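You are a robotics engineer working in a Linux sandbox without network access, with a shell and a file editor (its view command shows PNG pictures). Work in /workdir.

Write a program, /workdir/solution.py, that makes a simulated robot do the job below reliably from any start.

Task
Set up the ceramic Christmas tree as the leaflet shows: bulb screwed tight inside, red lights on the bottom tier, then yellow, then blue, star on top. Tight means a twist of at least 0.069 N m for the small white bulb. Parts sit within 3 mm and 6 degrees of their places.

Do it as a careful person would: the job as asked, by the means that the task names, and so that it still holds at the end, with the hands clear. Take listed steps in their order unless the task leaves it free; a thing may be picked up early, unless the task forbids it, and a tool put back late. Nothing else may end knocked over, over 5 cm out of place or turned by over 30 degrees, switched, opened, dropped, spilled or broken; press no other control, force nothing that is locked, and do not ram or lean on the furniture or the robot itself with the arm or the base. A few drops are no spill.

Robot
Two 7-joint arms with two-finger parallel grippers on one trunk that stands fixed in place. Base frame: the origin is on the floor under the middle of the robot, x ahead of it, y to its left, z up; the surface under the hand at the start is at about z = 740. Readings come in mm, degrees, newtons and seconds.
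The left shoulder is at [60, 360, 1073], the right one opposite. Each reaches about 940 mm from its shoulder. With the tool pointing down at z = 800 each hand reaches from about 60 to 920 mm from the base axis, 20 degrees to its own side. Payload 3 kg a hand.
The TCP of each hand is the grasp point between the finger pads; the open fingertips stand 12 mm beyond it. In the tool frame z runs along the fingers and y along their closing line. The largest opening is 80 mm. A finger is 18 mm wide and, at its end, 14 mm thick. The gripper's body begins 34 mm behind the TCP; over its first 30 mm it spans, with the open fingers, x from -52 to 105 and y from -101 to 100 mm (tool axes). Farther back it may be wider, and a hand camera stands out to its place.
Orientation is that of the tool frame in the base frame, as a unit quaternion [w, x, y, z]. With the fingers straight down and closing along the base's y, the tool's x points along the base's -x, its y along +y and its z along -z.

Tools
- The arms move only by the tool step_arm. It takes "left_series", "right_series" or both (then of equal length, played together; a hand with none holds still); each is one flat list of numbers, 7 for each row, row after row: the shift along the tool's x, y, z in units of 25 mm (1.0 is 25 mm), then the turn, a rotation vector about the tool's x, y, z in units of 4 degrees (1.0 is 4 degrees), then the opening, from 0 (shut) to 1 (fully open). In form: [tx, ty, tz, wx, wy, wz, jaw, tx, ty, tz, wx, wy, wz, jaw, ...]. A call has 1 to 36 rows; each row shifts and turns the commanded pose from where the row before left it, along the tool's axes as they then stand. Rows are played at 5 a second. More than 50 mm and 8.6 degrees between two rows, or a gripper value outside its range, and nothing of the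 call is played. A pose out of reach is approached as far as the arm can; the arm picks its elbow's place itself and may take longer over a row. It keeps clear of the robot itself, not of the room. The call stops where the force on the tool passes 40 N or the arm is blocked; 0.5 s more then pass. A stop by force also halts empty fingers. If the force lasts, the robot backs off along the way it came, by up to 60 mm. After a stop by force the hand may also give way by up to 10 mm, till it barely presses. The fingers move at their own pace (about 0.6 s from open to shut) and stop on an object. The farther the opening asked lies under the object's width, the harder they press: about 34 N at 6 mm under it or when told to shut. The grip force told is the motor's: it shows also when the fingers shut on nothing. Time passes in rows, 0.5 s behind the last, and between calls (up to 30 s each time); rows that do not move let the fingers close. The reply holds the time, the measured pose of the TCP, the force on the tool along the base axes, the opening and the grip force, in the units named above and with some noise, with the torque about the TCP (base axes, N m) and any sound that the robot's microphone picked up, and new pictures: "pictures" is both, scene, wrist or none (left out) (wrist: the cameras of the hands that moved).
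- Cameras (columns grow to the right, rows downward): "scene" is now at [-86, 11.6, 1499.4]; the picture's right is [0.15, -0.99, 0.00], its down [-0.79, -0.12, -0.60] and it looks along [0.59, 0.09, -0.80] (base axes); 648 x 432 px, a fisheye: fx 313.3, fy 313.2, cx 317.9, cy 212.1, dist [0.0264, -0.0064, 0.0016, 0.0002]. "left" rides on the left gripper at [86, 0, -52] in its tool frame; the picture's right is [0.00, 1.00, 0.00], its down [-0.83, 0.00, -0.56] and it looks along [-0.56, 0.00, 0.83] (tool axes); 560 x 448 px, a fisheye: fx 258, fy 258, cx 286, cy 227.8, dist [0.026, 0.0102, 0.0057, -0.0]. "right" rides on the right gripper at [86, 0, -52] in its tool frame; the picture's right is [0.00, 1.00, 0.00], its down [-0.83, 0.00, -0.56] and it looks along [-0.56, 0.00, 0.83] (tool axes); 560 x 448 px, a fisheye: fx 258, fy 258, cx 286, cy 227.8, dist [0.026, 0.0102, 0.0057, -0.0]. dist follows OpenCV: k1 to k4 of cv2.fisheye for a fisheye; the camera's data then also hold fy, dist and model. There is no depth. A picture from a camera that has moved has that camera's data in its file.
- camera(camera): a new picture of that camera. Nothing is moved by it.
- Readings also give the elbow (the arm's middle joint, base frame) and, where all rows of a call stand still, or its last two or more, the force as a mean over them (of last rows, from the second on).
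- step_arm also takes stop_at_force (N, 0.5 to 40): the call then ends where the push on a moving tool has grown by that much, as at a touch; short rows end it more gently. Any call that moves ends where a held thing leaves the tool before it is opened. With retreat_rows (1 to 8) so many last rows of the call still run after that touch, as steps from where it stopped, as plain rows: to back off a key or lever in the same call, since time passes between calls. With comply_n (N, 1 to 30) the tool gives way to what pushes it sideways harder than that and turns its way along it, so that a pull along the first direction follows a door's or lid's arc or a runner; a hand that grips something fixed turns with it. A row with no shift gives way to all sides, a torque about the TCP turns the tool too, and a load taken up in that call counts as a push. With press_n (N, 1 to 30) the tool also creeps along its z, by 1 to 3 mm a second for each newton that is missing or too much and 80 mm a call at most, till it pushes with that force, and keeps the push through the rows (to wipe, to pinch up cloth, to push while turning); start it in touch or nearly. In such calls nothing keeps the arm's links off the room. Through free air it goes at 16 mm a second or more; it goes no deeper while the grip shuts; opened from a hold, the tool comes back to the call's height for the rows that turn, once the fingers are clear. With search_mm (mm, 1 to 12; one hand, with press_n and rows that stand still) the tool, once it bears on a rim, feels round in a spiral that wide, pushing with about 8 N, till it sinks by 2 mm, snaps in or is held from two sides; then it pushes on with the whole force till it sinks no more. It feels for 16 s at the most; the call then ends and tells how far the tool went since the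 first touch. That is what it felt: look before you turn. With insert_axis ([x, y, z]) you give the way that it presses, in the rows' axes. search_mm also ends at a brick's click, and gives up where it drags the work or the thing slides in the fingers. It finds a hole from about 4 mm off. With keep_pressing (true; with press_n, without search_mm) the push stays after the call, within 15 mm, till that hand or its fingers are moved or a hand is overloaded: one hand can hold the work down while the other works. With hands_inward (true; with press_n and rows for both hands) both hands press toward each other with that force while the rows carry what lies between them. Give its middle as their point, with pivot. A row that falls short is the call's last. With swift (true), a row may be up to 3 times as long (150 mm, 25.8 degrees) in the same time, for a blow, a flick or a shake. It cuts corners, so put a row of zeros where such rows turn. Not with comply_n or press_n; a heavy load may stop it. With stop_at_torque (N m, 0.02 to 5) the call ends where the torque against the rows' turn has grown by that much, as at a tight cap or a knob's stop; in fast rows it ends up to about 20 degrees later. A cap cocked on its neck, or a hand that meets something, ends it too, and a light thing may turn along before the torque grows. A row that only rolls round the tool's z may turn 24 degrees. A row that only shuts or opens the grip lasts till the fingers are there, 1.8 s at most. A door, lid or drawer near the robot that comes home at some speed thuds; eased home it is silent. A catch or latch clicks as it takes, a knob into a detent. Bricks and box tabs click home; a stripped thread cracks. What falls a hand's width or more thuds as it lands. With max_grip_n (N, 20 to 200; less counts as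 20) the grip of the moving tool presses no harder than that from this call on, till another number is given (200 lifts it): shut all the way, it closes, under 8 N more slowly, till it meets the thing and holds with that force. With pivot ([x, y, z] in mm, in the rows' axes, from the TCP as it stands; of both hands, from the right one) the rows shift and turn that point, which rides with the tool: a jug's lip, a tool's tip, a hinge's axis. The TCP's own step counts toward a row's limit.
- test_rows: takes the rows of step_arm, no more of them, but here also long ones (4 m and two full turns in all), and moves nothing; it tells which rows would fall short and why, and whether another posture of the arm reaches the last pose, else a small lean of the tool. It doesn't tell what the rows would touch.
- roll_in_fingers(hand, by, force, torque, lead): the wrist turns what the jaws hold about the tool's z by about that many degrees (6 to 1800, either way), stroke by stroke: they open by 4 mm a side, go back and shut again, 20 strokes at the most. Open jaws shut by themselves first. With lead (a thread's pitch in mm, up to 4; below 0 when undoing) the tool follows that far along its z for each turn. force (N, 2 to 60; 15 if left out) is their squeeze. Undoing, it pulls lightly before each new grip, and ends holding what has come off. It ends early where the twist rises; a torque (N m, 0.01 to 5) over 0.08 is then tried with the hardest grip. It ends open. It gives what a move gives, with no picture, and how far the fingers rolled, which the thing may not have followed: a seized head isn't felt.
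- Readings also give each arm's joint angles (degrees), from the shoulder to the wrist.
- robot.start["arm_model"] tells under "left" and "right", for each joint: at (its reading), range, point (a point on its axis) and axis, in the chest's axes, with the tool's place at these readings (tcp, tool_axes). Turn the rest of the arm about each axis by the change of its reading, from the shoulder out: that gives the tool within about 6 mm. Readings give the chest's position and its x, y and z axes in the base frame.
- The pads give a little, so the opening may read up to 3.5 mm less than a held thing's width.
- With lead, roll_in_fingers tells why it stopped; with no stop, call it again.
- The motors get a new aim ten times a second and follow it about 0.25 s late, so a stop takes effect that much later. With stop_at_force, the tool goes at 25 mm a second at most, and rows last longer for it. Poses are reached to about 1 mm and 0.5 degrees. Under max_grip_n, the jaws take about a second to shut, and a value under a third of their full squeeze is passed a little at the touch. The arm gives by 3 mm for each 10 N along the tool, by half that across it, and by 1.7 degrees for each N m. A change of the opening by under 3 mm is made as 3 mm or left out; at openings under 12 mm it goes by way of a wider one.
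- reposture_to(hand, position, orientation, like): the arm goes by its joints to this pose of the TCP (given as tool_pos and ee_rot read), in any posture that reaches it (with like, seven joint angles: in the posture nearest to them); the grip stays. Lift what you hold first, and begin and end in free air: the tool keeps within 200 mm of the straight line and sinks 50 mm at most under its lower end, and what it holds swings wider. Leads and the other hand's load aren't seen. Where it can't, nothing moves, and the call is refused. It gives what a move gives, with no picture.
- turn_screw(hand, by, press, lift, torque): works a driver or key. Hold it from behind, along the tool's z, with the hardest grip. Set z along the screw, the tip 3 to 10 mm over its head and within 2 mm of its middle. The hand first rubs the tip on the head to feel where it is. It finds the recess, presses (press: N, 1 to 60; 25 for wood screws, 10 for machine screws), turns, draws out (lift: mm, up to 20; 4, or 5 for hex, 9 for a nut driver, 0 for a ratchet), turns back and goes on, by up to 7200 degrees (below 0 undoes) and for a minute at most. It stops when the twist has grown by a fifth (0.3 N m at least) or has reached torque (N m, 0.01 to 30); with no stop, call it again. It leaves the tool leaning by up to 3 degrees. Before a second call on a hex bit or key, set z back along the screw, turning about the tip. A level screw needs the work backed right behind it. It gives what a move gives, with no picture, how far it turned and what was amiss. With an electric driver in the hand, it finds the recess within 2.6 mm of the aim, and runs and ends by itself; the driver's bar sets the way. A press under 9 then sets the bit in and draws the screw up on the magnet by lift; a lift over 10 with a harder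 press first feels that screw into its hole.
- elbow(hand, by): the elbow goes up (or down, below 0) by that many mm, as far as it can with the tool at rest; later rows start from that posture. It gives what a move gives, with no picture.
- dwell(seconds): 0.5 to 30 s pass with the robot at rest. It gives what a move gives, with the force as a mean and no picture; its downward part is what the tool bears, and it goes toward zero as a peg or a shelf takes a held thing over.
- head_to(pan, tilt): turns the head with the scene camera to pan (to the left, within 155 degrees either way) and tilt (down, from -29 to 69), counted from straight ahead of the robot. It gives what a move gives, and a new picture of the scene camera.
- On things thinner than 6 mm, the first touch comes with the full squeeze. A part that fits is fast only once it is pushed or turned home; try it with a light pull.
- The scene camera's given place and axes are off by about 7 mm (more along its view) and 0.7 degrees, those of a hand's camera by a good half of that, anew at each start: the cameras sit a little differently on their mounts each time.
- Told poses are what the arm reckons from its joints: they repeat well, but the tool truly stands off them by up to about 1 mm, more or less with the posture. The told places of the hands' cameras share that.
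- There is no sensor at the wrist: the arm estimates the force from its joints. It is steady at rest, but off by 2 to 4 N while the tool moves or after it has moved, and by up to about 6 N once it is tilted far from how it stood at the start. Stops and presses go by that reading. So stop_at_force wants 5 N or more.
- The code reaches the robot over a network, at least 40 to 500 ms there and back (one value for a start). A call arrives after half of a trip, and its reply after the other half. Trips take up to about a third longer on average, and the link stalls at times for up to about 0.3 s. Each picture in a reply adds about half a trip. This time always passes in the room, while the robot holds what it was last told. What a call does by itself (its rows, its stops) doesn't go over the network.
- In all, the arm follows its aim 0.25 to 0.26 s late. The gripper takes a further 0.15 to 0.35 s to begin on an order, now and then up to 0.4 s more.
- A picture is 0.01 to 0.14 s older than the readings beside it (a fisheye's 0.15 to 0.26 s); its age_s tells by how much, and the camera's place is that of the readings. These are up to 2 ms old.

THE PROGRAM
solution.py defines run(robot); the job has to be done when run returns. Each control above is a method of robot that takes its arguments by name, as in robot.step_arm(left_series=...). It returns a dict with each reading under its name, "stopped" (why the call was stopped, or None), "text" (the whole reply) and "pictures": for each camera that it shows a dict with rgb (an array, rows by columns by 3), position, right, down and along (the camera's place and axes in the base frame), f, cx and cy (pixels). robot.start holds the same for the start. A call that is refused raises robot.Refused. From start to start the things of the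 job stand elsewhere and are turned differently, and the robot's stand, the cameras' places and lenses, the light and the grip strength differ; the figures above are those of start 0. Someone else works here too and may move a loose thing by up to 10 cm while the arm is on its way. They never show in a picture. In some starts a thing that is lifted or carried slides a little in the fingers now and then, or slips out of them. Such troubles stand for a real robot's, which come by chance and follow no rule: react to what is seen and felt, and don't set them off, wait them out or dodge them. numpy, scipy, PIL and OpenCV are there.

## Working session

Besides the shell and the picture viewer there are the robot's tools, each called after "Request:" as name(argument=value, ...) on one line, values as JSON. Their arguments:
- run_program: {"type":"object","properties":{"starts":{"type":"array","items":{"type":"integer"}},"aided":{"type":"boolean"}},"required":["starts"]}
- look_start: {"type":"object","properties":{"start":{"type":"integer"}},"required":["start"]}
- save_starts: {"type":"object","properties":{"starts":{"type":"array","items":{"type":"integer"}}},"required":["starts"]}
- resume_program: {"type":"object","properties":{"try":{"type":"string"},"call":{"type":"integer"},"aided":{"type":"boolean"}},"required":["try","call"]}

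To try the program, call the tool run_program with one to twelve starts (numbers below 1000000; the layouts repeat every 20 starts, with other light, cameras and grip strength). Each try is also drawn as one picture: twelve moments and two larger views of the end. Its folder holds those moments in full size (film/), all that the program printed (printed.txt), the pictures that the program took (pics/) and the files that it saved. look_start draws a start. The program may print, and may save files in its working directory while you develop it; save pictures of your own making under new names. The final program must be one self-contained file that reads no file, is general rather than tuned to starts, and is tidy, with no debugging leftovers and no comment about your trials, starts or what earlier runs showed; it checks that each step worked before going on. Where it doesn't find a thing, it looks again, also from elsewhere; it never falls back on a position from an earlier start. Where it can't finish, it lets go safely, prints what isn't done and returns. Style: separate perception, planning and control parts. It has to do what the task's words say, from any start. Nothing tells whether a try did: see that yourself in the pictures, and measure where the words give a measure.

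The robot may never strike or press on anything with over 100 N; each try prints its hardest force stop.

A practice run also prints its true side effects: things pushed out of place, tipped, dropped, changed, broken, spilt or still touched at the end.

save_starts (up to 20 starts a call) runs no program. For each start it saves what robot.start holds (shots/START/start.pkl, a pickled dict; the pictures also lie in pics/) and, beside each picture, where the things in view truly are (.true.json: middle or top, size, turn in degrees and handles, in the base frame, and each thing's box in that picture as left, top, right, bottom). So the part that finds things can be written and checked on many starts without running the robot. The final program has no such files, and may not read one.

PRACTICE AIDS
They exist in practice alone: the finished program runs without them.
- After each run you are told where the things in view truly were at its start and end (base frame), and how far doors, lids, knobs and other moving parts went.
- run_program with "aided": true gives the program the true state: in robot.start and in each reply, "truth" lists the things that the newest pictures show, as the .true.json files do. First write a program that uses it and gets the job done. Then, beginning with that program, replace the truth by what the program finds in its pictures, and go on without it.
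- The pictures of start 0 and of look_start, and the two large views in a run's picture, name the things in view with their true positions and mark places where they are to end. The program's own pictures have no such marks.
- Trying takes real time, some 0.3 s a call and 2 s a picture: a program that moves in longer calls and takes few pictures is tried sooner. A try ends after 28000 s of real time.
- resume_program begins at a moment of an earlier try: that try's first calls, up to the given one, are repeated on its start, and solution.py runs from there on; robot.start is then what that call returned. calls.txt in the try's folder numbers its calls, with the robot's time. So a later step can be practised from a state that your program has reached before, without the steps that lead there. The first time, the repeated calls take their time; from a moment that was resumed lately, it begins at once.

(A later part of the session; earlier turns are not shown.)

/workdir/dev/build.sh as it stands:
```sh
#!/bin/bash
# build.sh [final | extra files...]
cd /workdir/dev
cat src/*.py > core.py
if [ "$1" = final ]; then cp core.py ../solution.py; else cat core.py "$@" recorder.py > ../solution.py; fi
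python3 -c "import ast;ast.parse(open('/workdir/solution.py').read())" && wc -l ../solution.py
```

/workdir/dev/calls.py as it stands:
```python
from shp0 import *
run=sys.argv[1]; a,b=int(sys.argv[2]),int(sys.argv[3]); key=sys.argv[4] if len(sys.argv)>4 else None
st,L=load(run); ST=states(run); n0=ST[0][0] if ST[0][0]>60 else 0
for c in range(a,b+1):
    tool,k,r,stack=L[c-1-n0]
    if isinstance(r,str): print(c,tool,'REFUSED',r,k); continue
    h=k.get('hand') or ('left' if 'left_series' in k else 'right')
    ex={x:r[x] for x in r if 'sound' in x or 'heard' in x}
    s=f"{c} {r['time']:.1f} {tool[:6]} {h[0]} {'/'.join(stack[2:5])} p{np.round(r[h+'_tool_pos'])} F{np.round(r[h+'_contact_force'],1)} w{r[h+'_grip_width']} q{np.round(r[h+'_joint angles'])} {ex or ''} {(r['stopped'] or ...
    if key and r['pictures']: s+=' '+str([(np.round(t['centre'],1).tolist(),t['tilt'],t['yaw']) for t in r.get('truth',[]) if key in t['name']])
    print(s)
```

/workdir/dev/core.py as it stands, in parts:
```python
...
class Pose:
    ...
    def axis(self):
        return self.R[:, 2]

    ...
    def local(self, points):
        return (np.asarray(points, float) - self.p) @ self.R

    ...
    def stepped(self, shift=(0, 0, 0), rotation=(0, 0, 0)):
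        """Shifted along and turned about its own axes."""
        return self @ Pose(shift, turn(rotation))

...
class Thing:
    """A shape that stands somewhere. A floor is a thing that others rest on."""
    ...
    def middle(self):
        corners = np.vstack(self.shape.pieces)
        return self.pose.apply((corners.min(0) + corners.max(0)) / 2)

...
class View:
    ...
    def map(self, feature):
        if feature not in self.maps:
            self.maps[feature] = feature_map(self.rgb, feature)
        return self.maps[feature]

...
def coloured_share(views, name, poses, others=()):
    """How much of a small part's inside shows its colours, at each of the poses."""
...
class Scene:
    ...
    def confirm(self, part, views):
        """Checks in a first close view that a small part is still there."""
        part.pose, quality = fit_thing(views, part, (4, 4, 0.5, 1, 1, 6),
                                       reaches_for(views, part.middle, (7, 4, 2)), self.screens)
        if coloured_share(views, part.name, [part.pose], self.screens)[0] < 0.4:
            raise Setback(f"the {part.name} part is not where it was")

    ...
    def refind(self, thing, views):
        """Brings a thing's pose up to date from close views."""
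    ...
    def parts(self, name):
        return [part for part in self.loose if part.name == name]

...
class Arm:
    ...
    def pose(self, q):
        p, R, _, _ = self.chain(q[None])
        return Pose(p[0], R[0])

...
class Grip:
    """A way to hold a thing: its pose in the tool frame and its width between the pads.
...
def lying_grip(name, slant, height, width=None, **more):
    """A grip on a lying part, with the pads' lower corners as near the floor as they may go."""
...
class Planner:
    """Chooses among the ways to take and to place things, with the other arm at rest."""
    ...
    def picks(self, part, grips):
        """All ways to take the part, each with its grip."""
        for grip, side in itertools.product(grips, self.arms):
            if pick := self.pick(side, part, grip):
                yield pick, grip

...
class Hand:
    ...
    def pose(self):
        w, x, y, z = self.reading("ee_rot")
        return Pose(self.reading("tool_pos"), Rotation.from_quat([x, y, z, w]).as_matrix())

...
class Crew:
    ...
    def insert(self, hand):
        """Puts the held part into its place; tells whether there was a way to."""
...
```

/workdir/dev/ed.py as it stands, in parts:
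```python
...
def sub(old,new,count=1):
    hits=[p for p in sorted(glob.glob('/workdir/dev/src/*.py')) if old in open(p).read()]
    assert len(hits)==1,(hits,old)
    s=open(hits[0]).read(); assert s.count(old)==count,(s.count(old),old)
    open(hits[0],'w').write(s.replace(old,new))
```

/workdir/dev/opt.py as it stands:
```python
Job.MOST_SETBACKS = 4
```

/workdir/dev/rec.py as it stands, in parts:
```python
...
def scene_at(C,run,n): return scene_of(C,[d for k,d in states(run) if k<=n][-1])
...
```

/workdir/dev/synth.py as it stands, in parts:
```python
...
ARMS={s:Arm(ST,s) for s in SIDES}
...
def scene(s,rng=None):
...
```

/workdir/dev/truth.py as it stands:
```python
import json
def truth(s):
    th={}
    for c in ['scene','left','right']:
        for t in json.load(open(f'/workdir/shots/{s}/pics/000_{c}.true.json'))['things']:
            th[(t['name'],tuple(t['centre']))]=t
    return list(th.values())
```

```bash
cd /workdir/dev; cat ed.py; cat > t10.py <<'EOF'
from t_plan import *
import core as C
for s in (10,30,50,70):
    S=scene(10,np.random.default_rng(s))
    P=Planner(ARMS,S)
    part=[p for p in S.loose if p.name=='yellow' and p.pose.tilt>45][0]
    for flip in (0,1):
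        if flip: part.pose=part.pose.stepped(34*Z,180*X)
        print(s,flip,S.tray.pose.local(part.middle).round(1),(S.tray.pose.R.T@part.pose.axis).round(2),part.pose.tilt)
        res=[]
        for h in (13,14,15,16,17,18,20):
          for sl in (-90,90,-80,80):
            for sk in (0,11,-11):
                g=lying_grip('yellow',sl,h,skew=sk)
                ps=[p for p,_ in P.picks(part,[g])]
                if ps: res.append((h,sl,sk))
        print(res[:30])
EOF
python3 t10.py; python3 - <<'EOF'
import sys; sys.path.insert(0,'/workdir/dev')
from rec import *
for t in truth(10):
    if t['tilt']>20: print(t)
EOF
```

```text
import glob
def sub(old,new,count=1):
    hits=[p for p in sorted(glob.glob('/workdir/dev/src/*.py')) if old in open(p).read()]
    assert len(hits)==1,(hits,old)
    s=open(hits[0]).read(); assert s.count(old)==count,(s.count(old),old)
    open(hits[0],'w').write(s.replace(old,new))
10 0 [ -44.4 -198.5    5.8] [-0.98  0.2   0.  ] 89.99999999999999
[(13, -90, -11), (13, 90, 11), (13, -80, -11), (13, 80, 11), (14, -90, -11), (14, 90, 11), (14, -80, -11), (14, 80, 11), (15, -90, -11), (15, 90, 11), (15, -80, -11), (15, 80, 11), (16, -90, 0), (16, -90, -11), (16, 90, 0), (16, 90, 11), (16, -80, -11), (16, 80, 11), (17, -90, 0), (17, -90, -11), (17, 90, 0), (17, 90, 11), (17, -80, 0), (17, -80, -11), (17, 80, 0), (17, 80, 11), (18, -90, 0), (18, -90, -11), (18, 90, 0), (18, 90, 11)]
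10 1 [ -44.4 -198.5    5.8] [ 0.98 -0.2  -0.  ] 90.00000000000001
[(13, -90, -11), (13, 90, 11), (13, -80, -11), (13, 80, 11), (14, -90, -11), (14, 90, 11), (14, -80, -11), (14, 80, 11), (15, -90, 0), (15, -90, -11), (15, 90, 0), (15, 90, 11), (15, -80, 0), (15, -80, -11), (15, 80, 0), (15, 80, 11), (16, -90, 0), (16, -90, -11), (16, 90, 0), (16, 90, 11), (16, -80, 0), (16, -80, -11), (16, 80, 0), (16, 80, 11), (17, -90, 0), (17, -90, -11), (17, 90, 0), (17, 90, 11), (17, -80, -11), (17, 80, 11)]
30 0 [ -45.3 -196.4    5.8] [-0.97  0.22  0.  ] 89.99999999999999
[(13, -90, -11), (13, 90, 11), (13, -80, -11), (13, 80, 11), (14, -90, -11), (14, 90, 11), (14, -80, -11), (14, 80, 11), (15, -90, -11), (15, 90, 11), (15, -80, -11), (15, 80, 11), (16, -90, 0), (16, -90, -11), (16, 90, 0), (16, 90, 11), (16, -80, 0), (16, -80, -11), (16, 80, 0), (16, 80, 11), (17, -90, 0), (17, -90, -11), (17, 90, 0), (17, 90, 11), (17, -80, -11), (17, 80, 11), (18, -90, -11), (18, 90, 11), (18, -80, -11), (18, 80, 11)]
30 1 [ -45.3 -196.4    5.8] [ 0.97 -0.22 -0.  ] 90.00000000000001
[(13, -90, -11), (13, 90, 11), (13, -80, -11), (13, 80, 11), (14, -90, -11), (14, 90, 11), (14, -80, -11), (14, 80, 11), (15, -90, -11), (15, 90, 11), (15, -80, -11), (15, 80, 11), (16, -90, -11), (16, 90, 11), (16, -80, -11), (16, 80, 11), (17, -90, 0), (17, -90, -11), (17, 90, 0), (17, 90, 11), (17, -80, -11), (17, 80, 11), (18, -90, 0), (18, -90, -11), (18, 90, 0), (18, 90, 11), (18, -80, -11), (18, 80, 11), (20, -90, -11), (20, 90, 11)]
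50 0 [ -46.7 -197.9    5.8] [-0.99  0.16  0.  ] 89.99999999999999
[(13, -90, 0), (13, -90, -11), (13, 90, 0), (13, 90, 11), (13, -80, -11), (13, 80, 11), (14, -90, 0), (14, -90, -11), (14, 90, 0), (14, 90, 11), (14, -80, 0), (14, -80, -11), (14, 80, 0), (14, 80, 11), (15, -90, 0), (15, -90, -11), (15, 90, 0), (15, 90, 11), (15, -80, 0), (15, -80, -11), (15, 80, 0), (15, 80, 11), (16, -90, 0), (16, -90, -11), (16, 90, 0), (16, 90, 11), (16, -80, 0), (16, -80, -11), (16, 80, 0), (16, 80, 11)]
50 1 [ -46.7 -197.9    5.8] [ 0.99 -0.16 -0.  ] 90.00000000000001
[(13, -90, -11), (13, 90, 11), (14, -90, -11), (14, 90, 11), (14, -80, -11), (14, 80, 11), (15, -90, -11), (15, 90, 11), (15, -80, -11), (15, 80, 11), (16, -90, -11), (16, 90, 11), (16, -80, -11), (16, 80, 11), (17, -90, 0), (17, -90, -11), (17, 90, 0), (17, 90, 11), (17, -80, 0), (17, -80, -11), (17, 80, 0), (17, 80, 11), (18, -90, 0), (18, -90, -11), (18, 90, 0), (18, 90, 11), (18, -80, 0), (18, -80, -11), (18, 80, 0), (18, 80, 11)]
70 0 [ -43.5 -196.7    5.8] [-1.    0.08  0.  ] 89.99999999999999
[(14, -90, 0), (14, 90, 0), (15, -90, 0), (15, -90, -11), (15, 90, 0), (15, 90, 11), (15, -80, 0), (15, 80, 0), (16, -90, 0), (16, -90, -11), (16, 90, 0), (16, 90, 11), (16, -80, 0), (16, -80, -11), (16, 80, 0), (16, 80, 11), (17, -90, 0), (17, -90, -11), (17, 90, 0), (17, 90, 11), (17, -80, 0), (17, -80, -11), (17, 80, 0), (17, 80, 11), (18, -90, 0), (18, -90, -11), (18, 90, 0), (18, 90, 11), (18, -80, 0), (18, -80, -11)]
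70 1 [ -43.5 -196.7    5.8] [ 1.   -0.08 -0.  ] 90.00000000000001
[(13, -90, 0), (13, -90, -11), (13, 90, 0), (13, 90, 11), (13, -80, 0), (13, -80, -11), (13, 80, 0), (13, 80, 11), (14, -90, 0), (14, -90, -11), (14, 90, 0), (14, 90, 11), (14, -80, 0), (14, -80, -11), (14, 80, 0), (14, 80, 11), (15, -90, 0), (15, -90, -11), (15, 90, 0), (15, 90, 11), (15, -80, 0), (15, -80, -11), (15, 80, 0), (15, 80, 11), (16, -90, 0), (16, -90, -11), (16, 90, 0), (16, 90, 11), (16, -80, 0), (16, -80, -11)]
{'name': 'yellow peg light', 'centre': [595.0, -117.0, 755.0], 'size': [12.0, 12.0, 34.0], 'yaw': 79.0, 'tilt': 90, 'foot_top_z': [746.0, 763.0], 'box': [377, 212, 387, 227]}
{'name': 'small white bulb', 'centre': [463.0, 299.0, 750.0], 'size': [21.0, 21.0, 47.0], 'yaw': -28.0, 'tilt': 88, 'foot_top_z': [736.0, 764.0], 'box': [556, 158, 567, 176]}
```

```bash
cd /workdir/dev; python3 - <<'EOF'
from ed import sub
sub("""        + [Grip(11.6, 20, 8 * Z, -25)])""","""        + [lying_grip(colour, slant, height, skew=skew) for height in (17, 14.5)
           for skew in (0, 11, -11) for slant in (90, -90)]
        + [Grip(11.6, 20, 8 * Z, -25)])""")
EOF
./build.sh devlog.py opt.py; timeout 500 python3 t_plan.py 10 30 > o1.txt & timeout 500 python3 t_plan.py 50 70 > o2.txt; wait; cat o1.txt o2.txt
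```

```text
2247 ../solution.py
10  buL0(0,1) TREEl[217,0|0] rL0(0,1) rR0(0,1) rR1(0,3) rR0(1,2) TREEl[0,75|0] rL0(1,1) yL0(1,0) yR1(4,0) yL0(1,1) yR61(0 ASIDE167) TREEl[0,75|0] yL5(0,1) bL0(1,1) bL0(1,1) TREEl[0,-60|0] bR0(0,0) sR0(0,0) 15s
30  buL0(0,1) TREEl[217,0|0] rL0(0,1) rR0(0,1) rR1(0,3) rR0(1,2) TREEl[0,75|0] rL0(1,1) yL0(1,0) yL0(1,1) yR1(3,0) yR61(0 ASIDE166) TREEl[0,75|0] yL5(0,1) bL0(1,1) bL0(1,1) TREEl[0,-60|0] bR0(0,0) sR0(0,0) 15s
50  buL0(0,1) TREEl[217,0|0] rL0(0,1) rR0(0,1) rL0(1,2) rR0(1,2) TREEl[0,-30|0] rR1(0,2) yR1(4,0) yL0(1,0) yL0(1,1) yR67(0 ASIDE165) TREEl[0,90|0] yL5(0,1) bL0(1,2) bR0(1,0) TREEl[0,-90|0] bR0(0,0) sR0(0,0) 15s
70  buL0(0,1) TREEl[217,0|0] rL0(0,1) rR0(0,1) rR1(0,3) rL0(1,2) TREEl[0,75|0] rL0(1,1) yL4(4,1) yL0(1,1) yR0(1,0) TREEl[0,-60|0] yR1(4,0) bL0(0,0) bL0(1,1) TREEl[0,-45|0] bR0(0,0) sR0(0,0) 14s
```

Request:
run_program(starts=[58,50], aided=true)

```text
start 58: the program ran to its end; ended at 536 s after 235 calls; force stops 0; side effects: none; picture: runs/028_start58/film.png
truly, at the start (base frame, mm): tree base middle [578.0, 52.0, 770.0], turned 170.0 degrees; ceramic tree middle [565.0, 290.0, 842.0], turned -104.0 degrees; red peg light middle [628.0, -74.0, 766.0], turned 101.0 degrees; red peg light middle [682.0, -118.0, 766.0], turned -93.0 degrees; red peg light middle [705.0, -251.0, 766.0], turned -140.0 degrees; red peg light middle [791.0, -207.0, 746.0], turned -106.0 degrees; red peg light middle [468.0, -301.0, 766.0], turned -74.0 degrees; yellow peg light middle [471.0, 88.0, 766.0], turned -98.0 degrees; yellow peg light middle [601.0, -99.0, 766.0], turned 25.0 degrees; yellow peg light middle [611.0, -195.0, 766.0], turned 136.0 degrees; yellow peg light middle [725.0, -293.0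, 757.0], turned -170.0 degrees; blue peg light middle [702.0, 85.0, 766.0], turned 45.0 degrees; blue peg light middle [546.0, -206.0, 766.0], turned 117.0 degrees; blue peg light middle [475.0, -193.0, 766.0], turned 96.0 degrees; orange star middle [640.0, -300.0, 780.0], turned -90.0 degrees; small white bulb middle [561.0, 448.0, 759.0], turned -98.0 degrees
truly, at the end (base frame, mm): tree base middle [578.0, 52.0, 770.0], turned 170.0 degrees; ceramic tree middle [358.0, 163.0, 833.0], turned -104.0 degrees; red peg light middle [628.0, -74.0, 766.0], turned 101.0 degrees; red peg light middle [682.0, -118.0, 766.0], turned -93.0 degrees; red peg light middle [468.0, -301.0, 766.0], turned -74.0 degrees; yellow peg light middle [471.0, 88.0, 766.0], turned -98.0 degrees; yellow peg light middle [601.0, -99.0, 766.0], turned 25.0 degrees; yellow peg light middle [611.0, -195.0, 766.0], turned 136.0 degrees; blue peg light middle [702.0, 85.0, 766.0], turned 45.0 degrees; blue peg light middle [546.0, -206.0, 766.0], turned 117.0 degrees; blue peg light middle [475.0, -193.0, 766.0], turned 96.0 degrees; orange star middle [640.0, -300.0, 780.0], turned -90.0 degrees; small white bulb middle [561.0, 448.0, 759.0], turned -98.0 degrees
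Looking again: the bulb part is not where it was.
Looking again: the bulb part is not where it was.
Looking again: the bulb part is not where it was.
Looking again: the bulb part is not where it was.
Looking again: the bulb part is not where it was.
Not done: bulb, tree, red, yellow, blue, star
real 653 s, cpu 152 s

start 50: the program ran to its end; ended at 1496 s after 809 calls; force stops 0; side effects: none; picture: runs/028_start50/film.png
truly, at the start (base frame, mm): tree base middle [692.0, 49.0, 770.0], turned 32.0 degrees; ceramic tree middle [679.0, 266.0, 842.0], turned 66.0 degrees; red peg light middle [515.0, -55.0, 766.0], turned -175.0 degrees; red peg light middle [586.0, -328.0, 766.0], turned -66.0 degrees; red peg light middle [727.0, -253.0, 766.0], turned 93.0 degrees; red peg light middle [577.0, -12.0, 766.0], turned -105.0 degrees; red peg light middle [505.0, -199.0, 757.0], turned 177.0 degrees; yellow peg light middle [704.0, -184.0, 766.0], turned -14.0 degrees; yellow peg light middle [595.0, -117.0, 755.0], turned 79.0 degrees; yellow peg light middle [510.0, -350.0, 757.0], turned 159.0 degrees; yellow peg light middle [520.0, -166.0, 766.0], turned -47.0 degrees; blue peg light middle [503.0, 100.0, 757.0], turned -34.0 degrees; blue peg light middle [572.0, 111.0, 766.0], turned 96.0 degrees; blue peg light middle [731.0, -101.0, 766.0], turned -62.0 degrees; orange star middle [690.0, -280.0, 780.0], turned -90.0 degrees; small white bulb middle [463.0, 299.0, 750.0], turned -28.0 degrees
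truly, at the end (base frame, mm): tree base middle [691.0, 49.0, 770.0], turned 32.0 degrees; ceramic tree middle [691.0, 49.0, 876.0], turned -99.0 degrees; red peg light middle [751.0, -9.0, 805.0], turned 54.0 degrees; red peg light middle [610.0, 62.0, 805.0], turned -47.0 degrees; red peg light middle [655.0, -25.0, 805.0], turned -84.0 degrees; yellow peg light middle [657.0, 97.0, 847.0], turned -8.0 degrees; yellow peg light middle [644.0, 13.0, 847.0], turned -74.0 degrees; yellow peg light middle [728.0, 1.0, 847.0], turned 64.0 degrees; blue peg light middle [717.0, 80.0, 887.0], turned -57.0 degrees; blue peg light middle [653.0, 55.0, 887.0], turned 162.0 degrees; blue peg light middle [707.0, 12.0, 887.0], turned -40.0 degrees; orange star middle [690.0, -280.0, 780.0], turned -90.0 degrees
Looking again: the star part has moved.
Looking again: the star part has moved.
Looking again: the star part has moved.
Looking again: the star part has moved.
Looking again: the star part has moved.
Not done: star
real 1502 s, cpu 138 s
```

```bash
cd /workdir; cut -c1-130 runs/028_start58/log.txt | head -70; echo; grep -E "TAKE|!!|CARRY|SURVEY|STATION|ASIDE|SCREW|accepted|stopped" runs/028_start50/log.txt | cut -c1-110
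```

```text
  11    17 mount (2.68,-1.40,2.80,0.25,-0.05,-0.26) q0.91
  19    33 mount (3.12,-1.20,-10.10,0.06,-0.46,0.13) q0.98
  20    38 SURVEY
  44    74    tray (588.5,60.3,747.7) tree (566.7,291.6,749.6) base (577.5,53.0,747.6) loose 14 filled 0
  44    74 TAKE bulb left g0 (560,451,759) t90 s-6.2
  49   113    confirm bulb d(0.1,-2.7,-0.0) t89.3 q0.98 err(-1.5,-0.5,0.2) tt90
  50   114    refind bulb d(-52.8,7.9,-0.2) t89.7 q0.61 err(-7.8,0.5,-0.2) tt90
  51   116 CARRY tree left (567,292,750) (358,165,739) turn0
  59   128    refind tree d(-0.4,-1.8,-1.1) t0.0 q0.91 err(1.3,-0.3,0.0) tt0
  60   130    refind tree d(-0.0,0.1,1.0) t0.0 q0.90 err(1.3,-0.2,1.0) tt0
  62   133    feel short (0.7,-0.4,-0.2) dF(-0.6,0.0,0.4)
  63   135    grasp w34.7 off(0.4,0.0,-0.3) a0.3
  66   143    tree in hand (-0.2,0.5,1.5,0.3,-0.4,-0.2) q1.00
  68   148    feel short (0.5,0.2,6.9) dF(0.2,0.8,2.3)
  71   153    refind tree d(0.8,-1.7,-1.2) t0.1 q0.86 err(1.3,-0.3,0.8) tt0
  71   153 TAKE bulb left g0 (553,449,759) t90 s-1.3
  77   163 !! the bulb part is not where it was q0.56
  79   169 SURVEY
 103   205    tray (588.5,60.3,747.7) tree (359.6,164.1,739.2) base (577.4,53.5,747.6) loose 14 filled 0
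 103   205 TAKE bulb left g0 (559,450,763) t85 s-3.0
 108   238    confirm bulb d(-3.0,-2.0,0.3) t85.2 q0.96 err(-4.9,-0.3,4.1) tt90
 109   240    refind bulb d(-48.9,6.4,-2.4) t89.4 q0.53 err(-7.2,0.3,0.0) tt90
 110   241 TAKE bulb left g0 (554,448,759) t89 s-0.3
 116   252 !! the bulb part is not where it was q0.64
 118   258 SURVEY
 142   294    tray (588.5,60.3,747.7) tree (359.9,163.7,739.3) base (577.5,53.2,747.6) loose 14 filled 0
 142   294 TAKE bulb left g0 (560,451,760) t89 s-5.4
 147   328    confirm bulb d(-0.5,-2.8,-0.0) t89.1 q0.98 err(-1.9,-0.6,0.6) tt90
 148   330    refind bulb d(-52.7,7.4,-0.5) t89.5 q0.61 err(-8.0,0.2,-0.0) tt90
 149   332 TAKE bulb left g0 (553,448,759) t89 s-0.9
 155   343 !! the bulb part is not where it was q0.62
 157   349 SURVEY
 181   384    tray (588.5,60.3,747.7) tree (359.8,163.9,739.2) base (577.7,53.2,747.7) loose 14 filled 0
 181   384 TAKE bulb left g0 (559,450,763) t84 s-2.5
 186   420    confirm bulb d(-3.0,-2.3,0.3) t84.8 q0.98 err(-4.5,-0.4,3.6) tt90
 187   421    refind bulb d(-49.8,7.1,-1.7) t89.5 q0.60 err(-7.9,0.1,-0.1) tt90
 188   423 TAKE bulb left g0 (553,448,759) t90 s-0.9
 194   434 !! the bulb part is not where it was q0.62
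 196   440 SURVEY
 220   478    tray (588.5,60.3,747.7) tree (359.7,163.9,739.5) base (577.3,53.4,747.5) loose 14 filled 0
 220   478 TAKE bulb left g0 (559,449,763) t83 s-2.1
 225   516    confirm bulb d(-2.7,-2.0,0.4) t83.9 q0.91 err(-4.3,-0.2,3.8) tt90
 226   518    refind bulb d(-49.6,7.4,-1.6) t89.5 q0.60 err(-7.5,0.4,-0.1) tt90
 227   519 TAKE bulb left g0 (554,448,759) t89 s-0.6
 233   530 !! the bulb part is not where it was q0.62

  21    38 SURVEY
  45    72 TAKE bulb left g0 (463,300,751) t89 s-0.3
  69   138    accepted None q0.74
  69   138 SCREW
  78   219    stopped: the twist at the wrist rose to the torque asked for
  82   227 CARRY tree left (677,266,749) (692,48,783) turn0
  99   263 TAKE red right g1 (726,-254,768) t0 s-0.4
 123   303    accepted 4 q1.00
 123   303 TAKE red left g0 (576,-13,767) t0 s-1.1
 152   354  STATION
 181   408    accepted 1 q0.97
 181   408 TAKE red left g0 (514,-56,767) t0 s-0.5
 205   442    accepted 2 q1.00
 205   442 TAKE red right g0 (504,-200,758) t0 s-0.7
 235   489    accepted 3 q1.00
 235   489 CARRY tree left (691,49,783) (691,49,783) turn75
 253   522 TAKE red left g0 (585,-329,767) t0 s-0.9
 277   560    accepted 0 q0.97
 277   560 TAKE yellow left g5 (601,-119,754) t91 s-4.6
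 285   574 TAKE yellow left g0 (509,-351,757) t0 s-0.6
 308   608    accepted 8 q0.80
 308   608 TAKE yellow left g0 (519,-167,766) t0 s-0.8
 335   648    accepted 5 q0.65
 335   648 TAKE yellow right g1 (702,-185,766) t0 s-3.7
 359   688    accepted 6 q0.91
 359   688 TAKE yellow right g58 (594,-116,755) t90 s-0.5
 370   705  ASIDE
 380   719 CARRY tree left (691,49,784) (691,49,784) turn75
 399   754 TAKE yellow left g5 (461,-117,746) t91 s-0.3
 421   792  STATION
 451   846    accepted 7 q0.97
 451   846 TAKE blue right g0 (730,-102,767) t0 s-0.3
 475   886    accepted 10 q0.75
 475   886 TAKE blue left g0 (571,110,767) t0 s-0.9
 499   921    accepted 9 q0.89
 499   921 CARRY tree left (693,50,783) (693,50,783) turn45
 515   947 TAKE blue left g0 (502,99,757) t0 s-0.5
 540   982    accepted 11 q0.83
 540   982 TAKE star right g0 (689,-281,779) t0 s-0.3
 550  1000 !! the star part has moved q0.39
 554  1008 SURVEY
 615  1117 TAKE star right g0 (690,-281,778) t0 s-0.3
 623  1140 !! the star part has moved q0.29
 627  1148 SURVEY
 651  1183 TAKE star right g0 (689,-281,779) t0 s-0.3
 659  1202 !! the star part has moved q0.34
 663  1210 SURVEY
 724  1316 TAKE star right g0 (689,-281,778) t0 s-0.3
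 732  1341 !! the star part has moved q0.42
 736  1349 SURVEY
 797  1463 TAKE star right g0 (689,-281,778) t0 s-0.3
 805  1488 !! the star part has moved q0.33
```

```bash
cd /workdir/dev; cat rec.py shp0.py sh.py | head -120
```

```text
import pickle,cv2,numpy as np,sys
sys.path.insert(0,'/workdir/dev')
np.set_printoptions(suppress=True,linewidth=200)
def unpack(r):
    if isinstance(r,str): return r
    r=dict(r); r['pictures']={k:dict(p,rgb=cv2.imdecode(p['rgb'],1)) for k,p in r['pictures'].items()}; return r
def load(run):
    f=open(f'/workdir/runs/{run}/record.pkl','rb'); start=pickle.load(f); L=[]
    while True:
        try: L.append(pickle.load(f))
        except Exception: break
    return start,L
def toolpose(C,r,h):
    w,x,y,z=r[h+'_ee_rot']; return C.Pose(r[h+'_tool_pos'],C.Rotation.from_quat([x,y,z,w]).as_matrix())
def views(C,L,where,hand=None,mounts=None):
    out=[]
    for i,(tool,k,r,stack) in enumerate(L):
        if isinstance(r,str) or where not in stack or not r['pictures']: continue
        r=unpack(r)
        for h,p in r['pictures'].items():
            if h=='scene' or (hand and h!=hand): continue
            v=C.View(p,toolpose(C,r,h),mounts[h] if mounts else C.CAMERA_MOUNT,r[h+'_grip_width']); v.side=h; v.call=i+1; v.reply=r; out.append(v)
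    return out
import glob,json
from truth import truth
RUNS=sorted(p.split('/')[-1] for p in glob.glob('/workdir/runs/01[45]_start*'))
def short(n):
    for k in('red','yellow','blue','star','bulb','base','tree'):
        if k in n: return k
    return n
def mounts_of(C,run):
    m,ds=pickle.load(open('/workdir/dev/fing2.pkl','rb'))
    return {h:C.CAMERA_MOUNT.stepped(ds[run,h][:3],ds[run,h][3:6]) for h in('left','right')}
def stnum(run): return int(run.split('start')[1])
def states(run): return [json.loads(l) for l in open(f'/workdir/runs/{run}/states.jsonl')]
def state_mounts(C,run): return {h:C.Pose(*e['mount']) for h,e in states(run)[0][1]['hands'].items()}
def scene_of(C,d):
    s=C.Scene.__new__(C.Scene)
    for n in ("tray","leaflet","tree","base"): setattr(s,n,C.Thing(n,C.SHAPES[n],C.Pose(*d[n])))
    s.tray.floor=True
    s.table=C.Thing("table",C.TABLE,s.tray.pose.stepped(-C.TRAY_HEIGHT*C.Z),floor=True)
    s.racks=[C.Thing("rack",r,s.tray.pose) for r in C.RACKS]
    s.loose=[C.Thing(n,C.SHAPES[n],C.Pose(*p)) for n,p in d["loose"]]
    s.filled,s.bulb_in,s.held=set(d["filled"]),d["bulb_in"],d["held"]
    return s
def at(C,run,calls,L=None,n0=0):
    L=L or load(run)[1]; ms=state_mounts(C,run); out=[]
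    for c in calls:
        r=unpack(L[c-1-n0][2])
        for h,p in r['pictures'].items():
            v=C.View(p,toolpose(C,r,h),ms[h],r[h+'_grip_width']); v.side=h; v.call=c; v.reply=r; out.append(v)
    return out
def scene_at(C,run,n): return scene_of(C,[d for k,d in states(run) if k<=n][-1])
def tr(v,key): return [t for t in v.reply['truth'] if key in t['name']]
from t_surv import *
BA=pickle.load(open('ba2.pkl','rb'))
def old(run,st,tag=None):
    out=[]
    for p in pickle.load(open(f'/workdir/runs/{run}/shots.pkl','rb')):
        if p['cam']=='scene' or (tag is not None and p['tag']!=tag): continue
        h=p['cam']; d=BA[st,h][0]; v=View(p,toolpose(C,p['state'],h),CAMERA_MOUNT.stepped(d[:3],d[3:]),p['state'][h+'_grip_width']); v.tag=p['tag']; v.side=h; out.append(v)
    return out
def crops(V,things,size=60,out=420,n=4,f='a.png'):
    I=[]
    for v,t in zip(V,things if isinstance(things,list) else [things]*len(V)):
        c=v.project(t.middle); half=size*258/np.linalg.norm(v.camera.p-t.middle); k=out/2/half
        A=np.array([[k,0,out/2-k*c[0]],[0,k,out/2-k*c[1]]]); im=cv2.warpAffine(v.rgb,A,(out,out),flags=cv2.INTER_CUBIC)
        P=v.project(t.pose.apply(HOLES)) if t.name=='holes' else np.vstack([v.project(p) for _,p,_ in edges_of(t.name)(v,t.pose)])
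        for u in P@A[:,:2].T+A[:,2]: cv2.circle(im,tuple(np.int32(np.round(u))),1,(255,0,255) if t.name!='red' else (0,255,255),-1)
        I.append(im[::-1,::-1])
    while len(I)%n: I.append(I[0]*0)
    cv2.imwrite(f,np.vstack([np.hstack(I[k:k+n]) for k in range(0,len(I),n)])[...,::-1])
if __name__=='__main__':
    V=old('013_start0',0); print([(v.tag,v.side[0]) for v in V])
    V=[v for v in V if v.tag=='base']+old('006_start0',0)[5:6]
    t=Thing('base',BASE,Pose((552,-7,749))); t.pose,q=fit_thing(V[:-1],t,(2,2,.01,.01,.01,.01)); print(t.pose.p,q)
    crops(V,t,75,540,3)
from shp0 import *
def tip(V,half=70,out=380,n=4,f='a.png',pt=(0,0,8),draw=None):
    I=[]
    for j,v in enumerate(V):
        c=v.project(v.tool.apply(pt)); k=out/2/half
        A=np.array([[k,0,out/2-k*c[0]],[0,k,out/2-k*c[1]]]); im=cv2.warpAffine(v.rgb,A,(out,out),flags=cv2.INTER_CUBIC)
        if draw is not None:
            for u in draw(j,v)@A[:,:2].T+A[:,2]: cv2.circle(im,tuple(np.int32(np.round(u))),1,(0,255,255),-1)
        im=im[::-1,::-1].copy(); cv2.putText(im,str(v.call),(5,25),0,.8,(255,0,255),2); I.append(im)
    while len(I)%n: I.append(I[0]*0)
    cv2.imwrite(f,np.vstack([np.hstack(I[k:k+n]) for k in range(0,len(I),n)])[...,::-1])
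def outline(v,name,pose): return np.vstack([v.project(p) for _,p,_ in edges_of(name)(v,pose)])
```

```bash
cd /workdir/dev; cat > v2.py <<'EOF'
from sh import *
V=at(C,'028_start58',[49,50,77])+at(C,'028_start50',[547,548,550])
I=[v.rgb[::-1,::-1] for v in V]
cv2.imwrite('a.png',np.vstack([np.hstack(I[:3]),np.hstack(I[3:])])[...,::-1])
EOF
grep -A12 "540   982 TAKE" ../runs/028_start50/log.txt; python3 calls.py 028_start50 544 551 | cut -c1-150; python3 v2.py
```

```text
 540   982 TAKE star right g0 (689,-281,779) t0 s-0.3
 546   993    confirm star d(-1.7,3.0,0.0) t1.8 q0.72 err(-1.6,2.6,-1.1) tt0
 547   995    refind star d(0.8,-1.6,0.9) t0.6 q0.73 err(-1.3,0.8,-0.2) tt0
 549   999    feel short (-0.7,0.5,0.8) dF(1.8,-0.7,2.3)
 550  1000 !! the star part has moved q0.39
 552  1004    feel short (-0.2,-0.2,-1.2) dF(-1.1,1.2,-1.7)
 554  1008 SURVEY
 615  1117    tray (639.7,78.6,749.2) tree (691.8,49.0,784.1) base (691.8,49.0,750.1) loose 1 filled 12
 615  1117 TAKE star right g0 (690,-281,778) t0 s-0.3
 619  1133    confirm star d(-2.2,4.5,-0.0) t2.1 q0.75 err(-1.6,3.7,-2.0) tt0
 620  1135    refind star d(0.3,-1.9,1.5) t1.9 q0.73 err(-1.4,1.5,-0.4) tt0
 622  1139    feel short (-0.0,-0.3,0.1) dF(-0.1,1.9,0.3)
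 623  1140 !! the star part has moved q0.29
544 990.2 repost r call/reposture/swing p[ 542. -460. 1074.] F[-2.1 -0.1  2.2] w17.9 q[-16.  -8.   0. 126.  11.  65. -70.]  
545 992.2 step_a r call/play/move p[ 691. -338.  884.] F[-0.9  2.3  0.7] w17.9 q[ -14.   31.   11.  106.   32.   51. -118.]  
546 993.4 step_a r call/play/move p[ 690. -338.  882.] F[-0.8  1.6  1. ] w17.9 q[ -14.   31.   11.  106.   32.   51. -117.]  
547 995.1 step_a r call/play/move p[ 689. -302.  822.] F[-1.2 -0.3  2.8] w17.9 q[ -12.   37.   13.  106.   33.   44. -118.]  
548 997.0 step_a r call/play/move p[ 688. -297.  815.] F[-1.   1.2  0.4] w17.9 q[ -11.   37.   13.  108.   37.   39. -115.]  
549 999.0 step_a r call/play/feel p[ 688. -281.  789.] F[0.8 0.5 2.7] w17.9 q[ -11.   41.   14.  107.   37.   37. -116.]  
550 1000.0 step_a r call/play/move p[ 688. -281.  789.] F[0.8 0.8 2.6] w17.9 q[ -11.   41.   14.  107.   37.   37. -116.]  
551 1001.2 step_a r call/play/set_opening p[ 688. -281.  789.] F[0.5 0.8 2.5] w23.9 q[ -10.   41.   14.  107.   37.   37. -115.]  Traceback (most recent call last):
  File "/workdir/dev/v2.py", line 4, in <module>
    cv2.imwrite('a.png',np.vstack([np.hstack(I[:3]),np.hstack(I[3:])])[...,::-1])
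                        ~~~~~~~~~^^^^^^^^^^^^^^^^^^^^^^^^^^^^^^^^^^^^^
    return _nx.concatenate(arrs, 0, dtype=dtype, casting=casting)
           ~~~~~~~~~~~~~~~^^^^^^^^^^^^^^^^^^^^^^^^^^^^^^^^^^^^^^^
ValueError: all the input array dimensions except for the concatenation axis must match exactly, but along dimension 1, the array at index 0 has size 1680 and the array at index 1 has size 1120
```

```bash
cd /workdir/dev; cat > v2.py <<'EOF'
from sh import *
V=at(C,'028_start58',[49,50,77])+at(C,'028_start50',[546,547,550])
print([v.call for v in V])
I=[v.rgb[::-1,::-1] for v in V]
cv2.imwrite('a.png',np.vstack([np.hstack(I[:3]),np.hstack(I[3:])])[...,::-1])
EOF
python3 v2.py
```

```text
[49, 50, 77, 546, 547, 550]
```

View /workdir/dev/a.png

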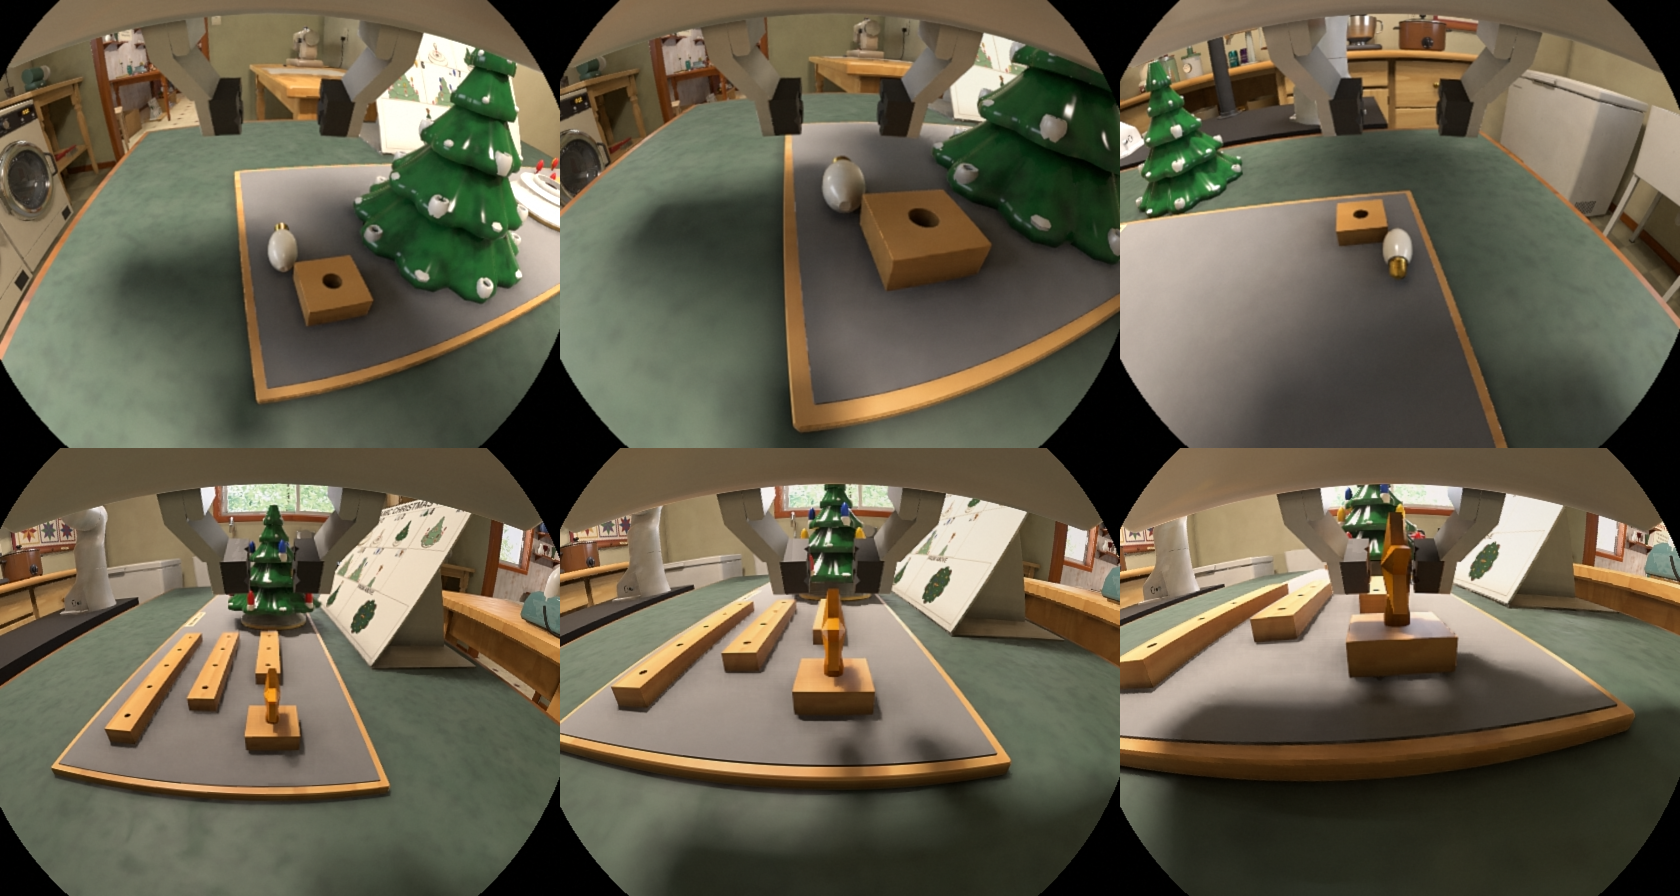

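```bash
cd /workdir/dev; cat > v3.py <<'EOF'
from sh import *
V=at(C,'028_start58',[49,50]); S=scene_at(C,'028_start58',44)
b=S.parts('bulb')[0]; S.confirm(b,V[:1]); print(b.middle,b.pose.axis)
_f=C.fit_thing
def ft(v,t,*a):
    r=_f(v,t,*a); print('  guess',t.middle.round(1),t.pose.axis.round(2),'->',Thing('',t.shape,r[0]).middle.round(1),r[0].axis.round(2),round(r[1],2),coloured_share(v,t.name,[r[0]],S.screens).round(2)); return r
C.fit_thing=ft
S.refind(b,V)
V2=at(C,'028_start50',[546,547,550])
def logs(v,u,w):
    r,g,bl=np.log(cv2.GaussianBlur(np.float32(v.rgb),(0,0),0.6)+8)[::-1,::-1][w,u]; return v.rgb[::-1,::-1][w,u],round(r-g,2),round(bl-g,2)
for u,w in((275,80),(275,100),(278,130),(278,160),(270,110),(300,205),(250,180),(245,205)): print(logs(V2[2],u,w))
I=[np.uint8(255*v.map(f)[::-1,::-1]) for v,f in zip([V[0],V[1],V[1]]+V2,['white','white','tan']+['gold']*3)]
cv2.imwrite('a.png',np.vstack([np.hstack(I[:3]),np.hstack(I[3:])]))
EOF
python3 v3.py
```

```text
[559.53374547 447.52320075 759.20312453] [-0.99007543  0.13997777  0.01252492]
  guess [549.3 445.5 758.2] [0.87 0.5  0.  ] -> [553.2 448.5 758.8] [ 0.99 -0.15  0.01] 0.71 [0.31]
  guess [555.5 453.6 758.2] [-0.26 -0.97  0.  ] -> [557.8 457.9 758.5] [-0.57 -0.82 -0.01] 0.26 [0.43]
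  guess [554.1 448.3 753.8] [0. 0. 1.] -> [560.3 447.2 749. ] [0.   0.01 1.  ] 0.54 [0.61]
  guess [549.3 445.5 759.3] [0.87 0.5  0.  ] -> [551.3 449.  760.5] [ 0.99 -0.17 -0.03] 0.73 [0.31]
  guess [555.5 453.6 759.3] [-0.26 -0.97  0.  ] -> [550.9 456.6 762.9] [-0.51 -0.86 -0.06] 0.32 [0.43]
  guess [555.  444.9 755.1] [-0.17  0.62  0.77] -> [559.3 446.9 752.4] [-0.39  0.15  0.91] 0.81 [0.64]
(array([71, 40, 15], dtype=uint8), np.float32(0.5), np.float32(-0.72))
(array([156,  88,   8], dtype=uint8), np.float32(0.53), np.float32(-1.58))
(array([88, 48, 12], dtype=uint8), np.float32(0.53), np.float32(-1.03))
(array([103,  57,  14], dtype=uint8), np.float32(0.53), np.float32(-1.08))
(array([79, 43,  5], dtype=uint8), np.float32(0.55), np.float32(-1.41))
(array([75, 47, 18], dtype=uint8), np.float32(0.41), np.float32(-0.75))
(array([140, 119, 111], dtype=uint8), np.float32(0.15), np.float32(-0.07))
(array([69, 42, 14], dtype=uint8), np.float32(0.43), np.float32(-0.82))
```

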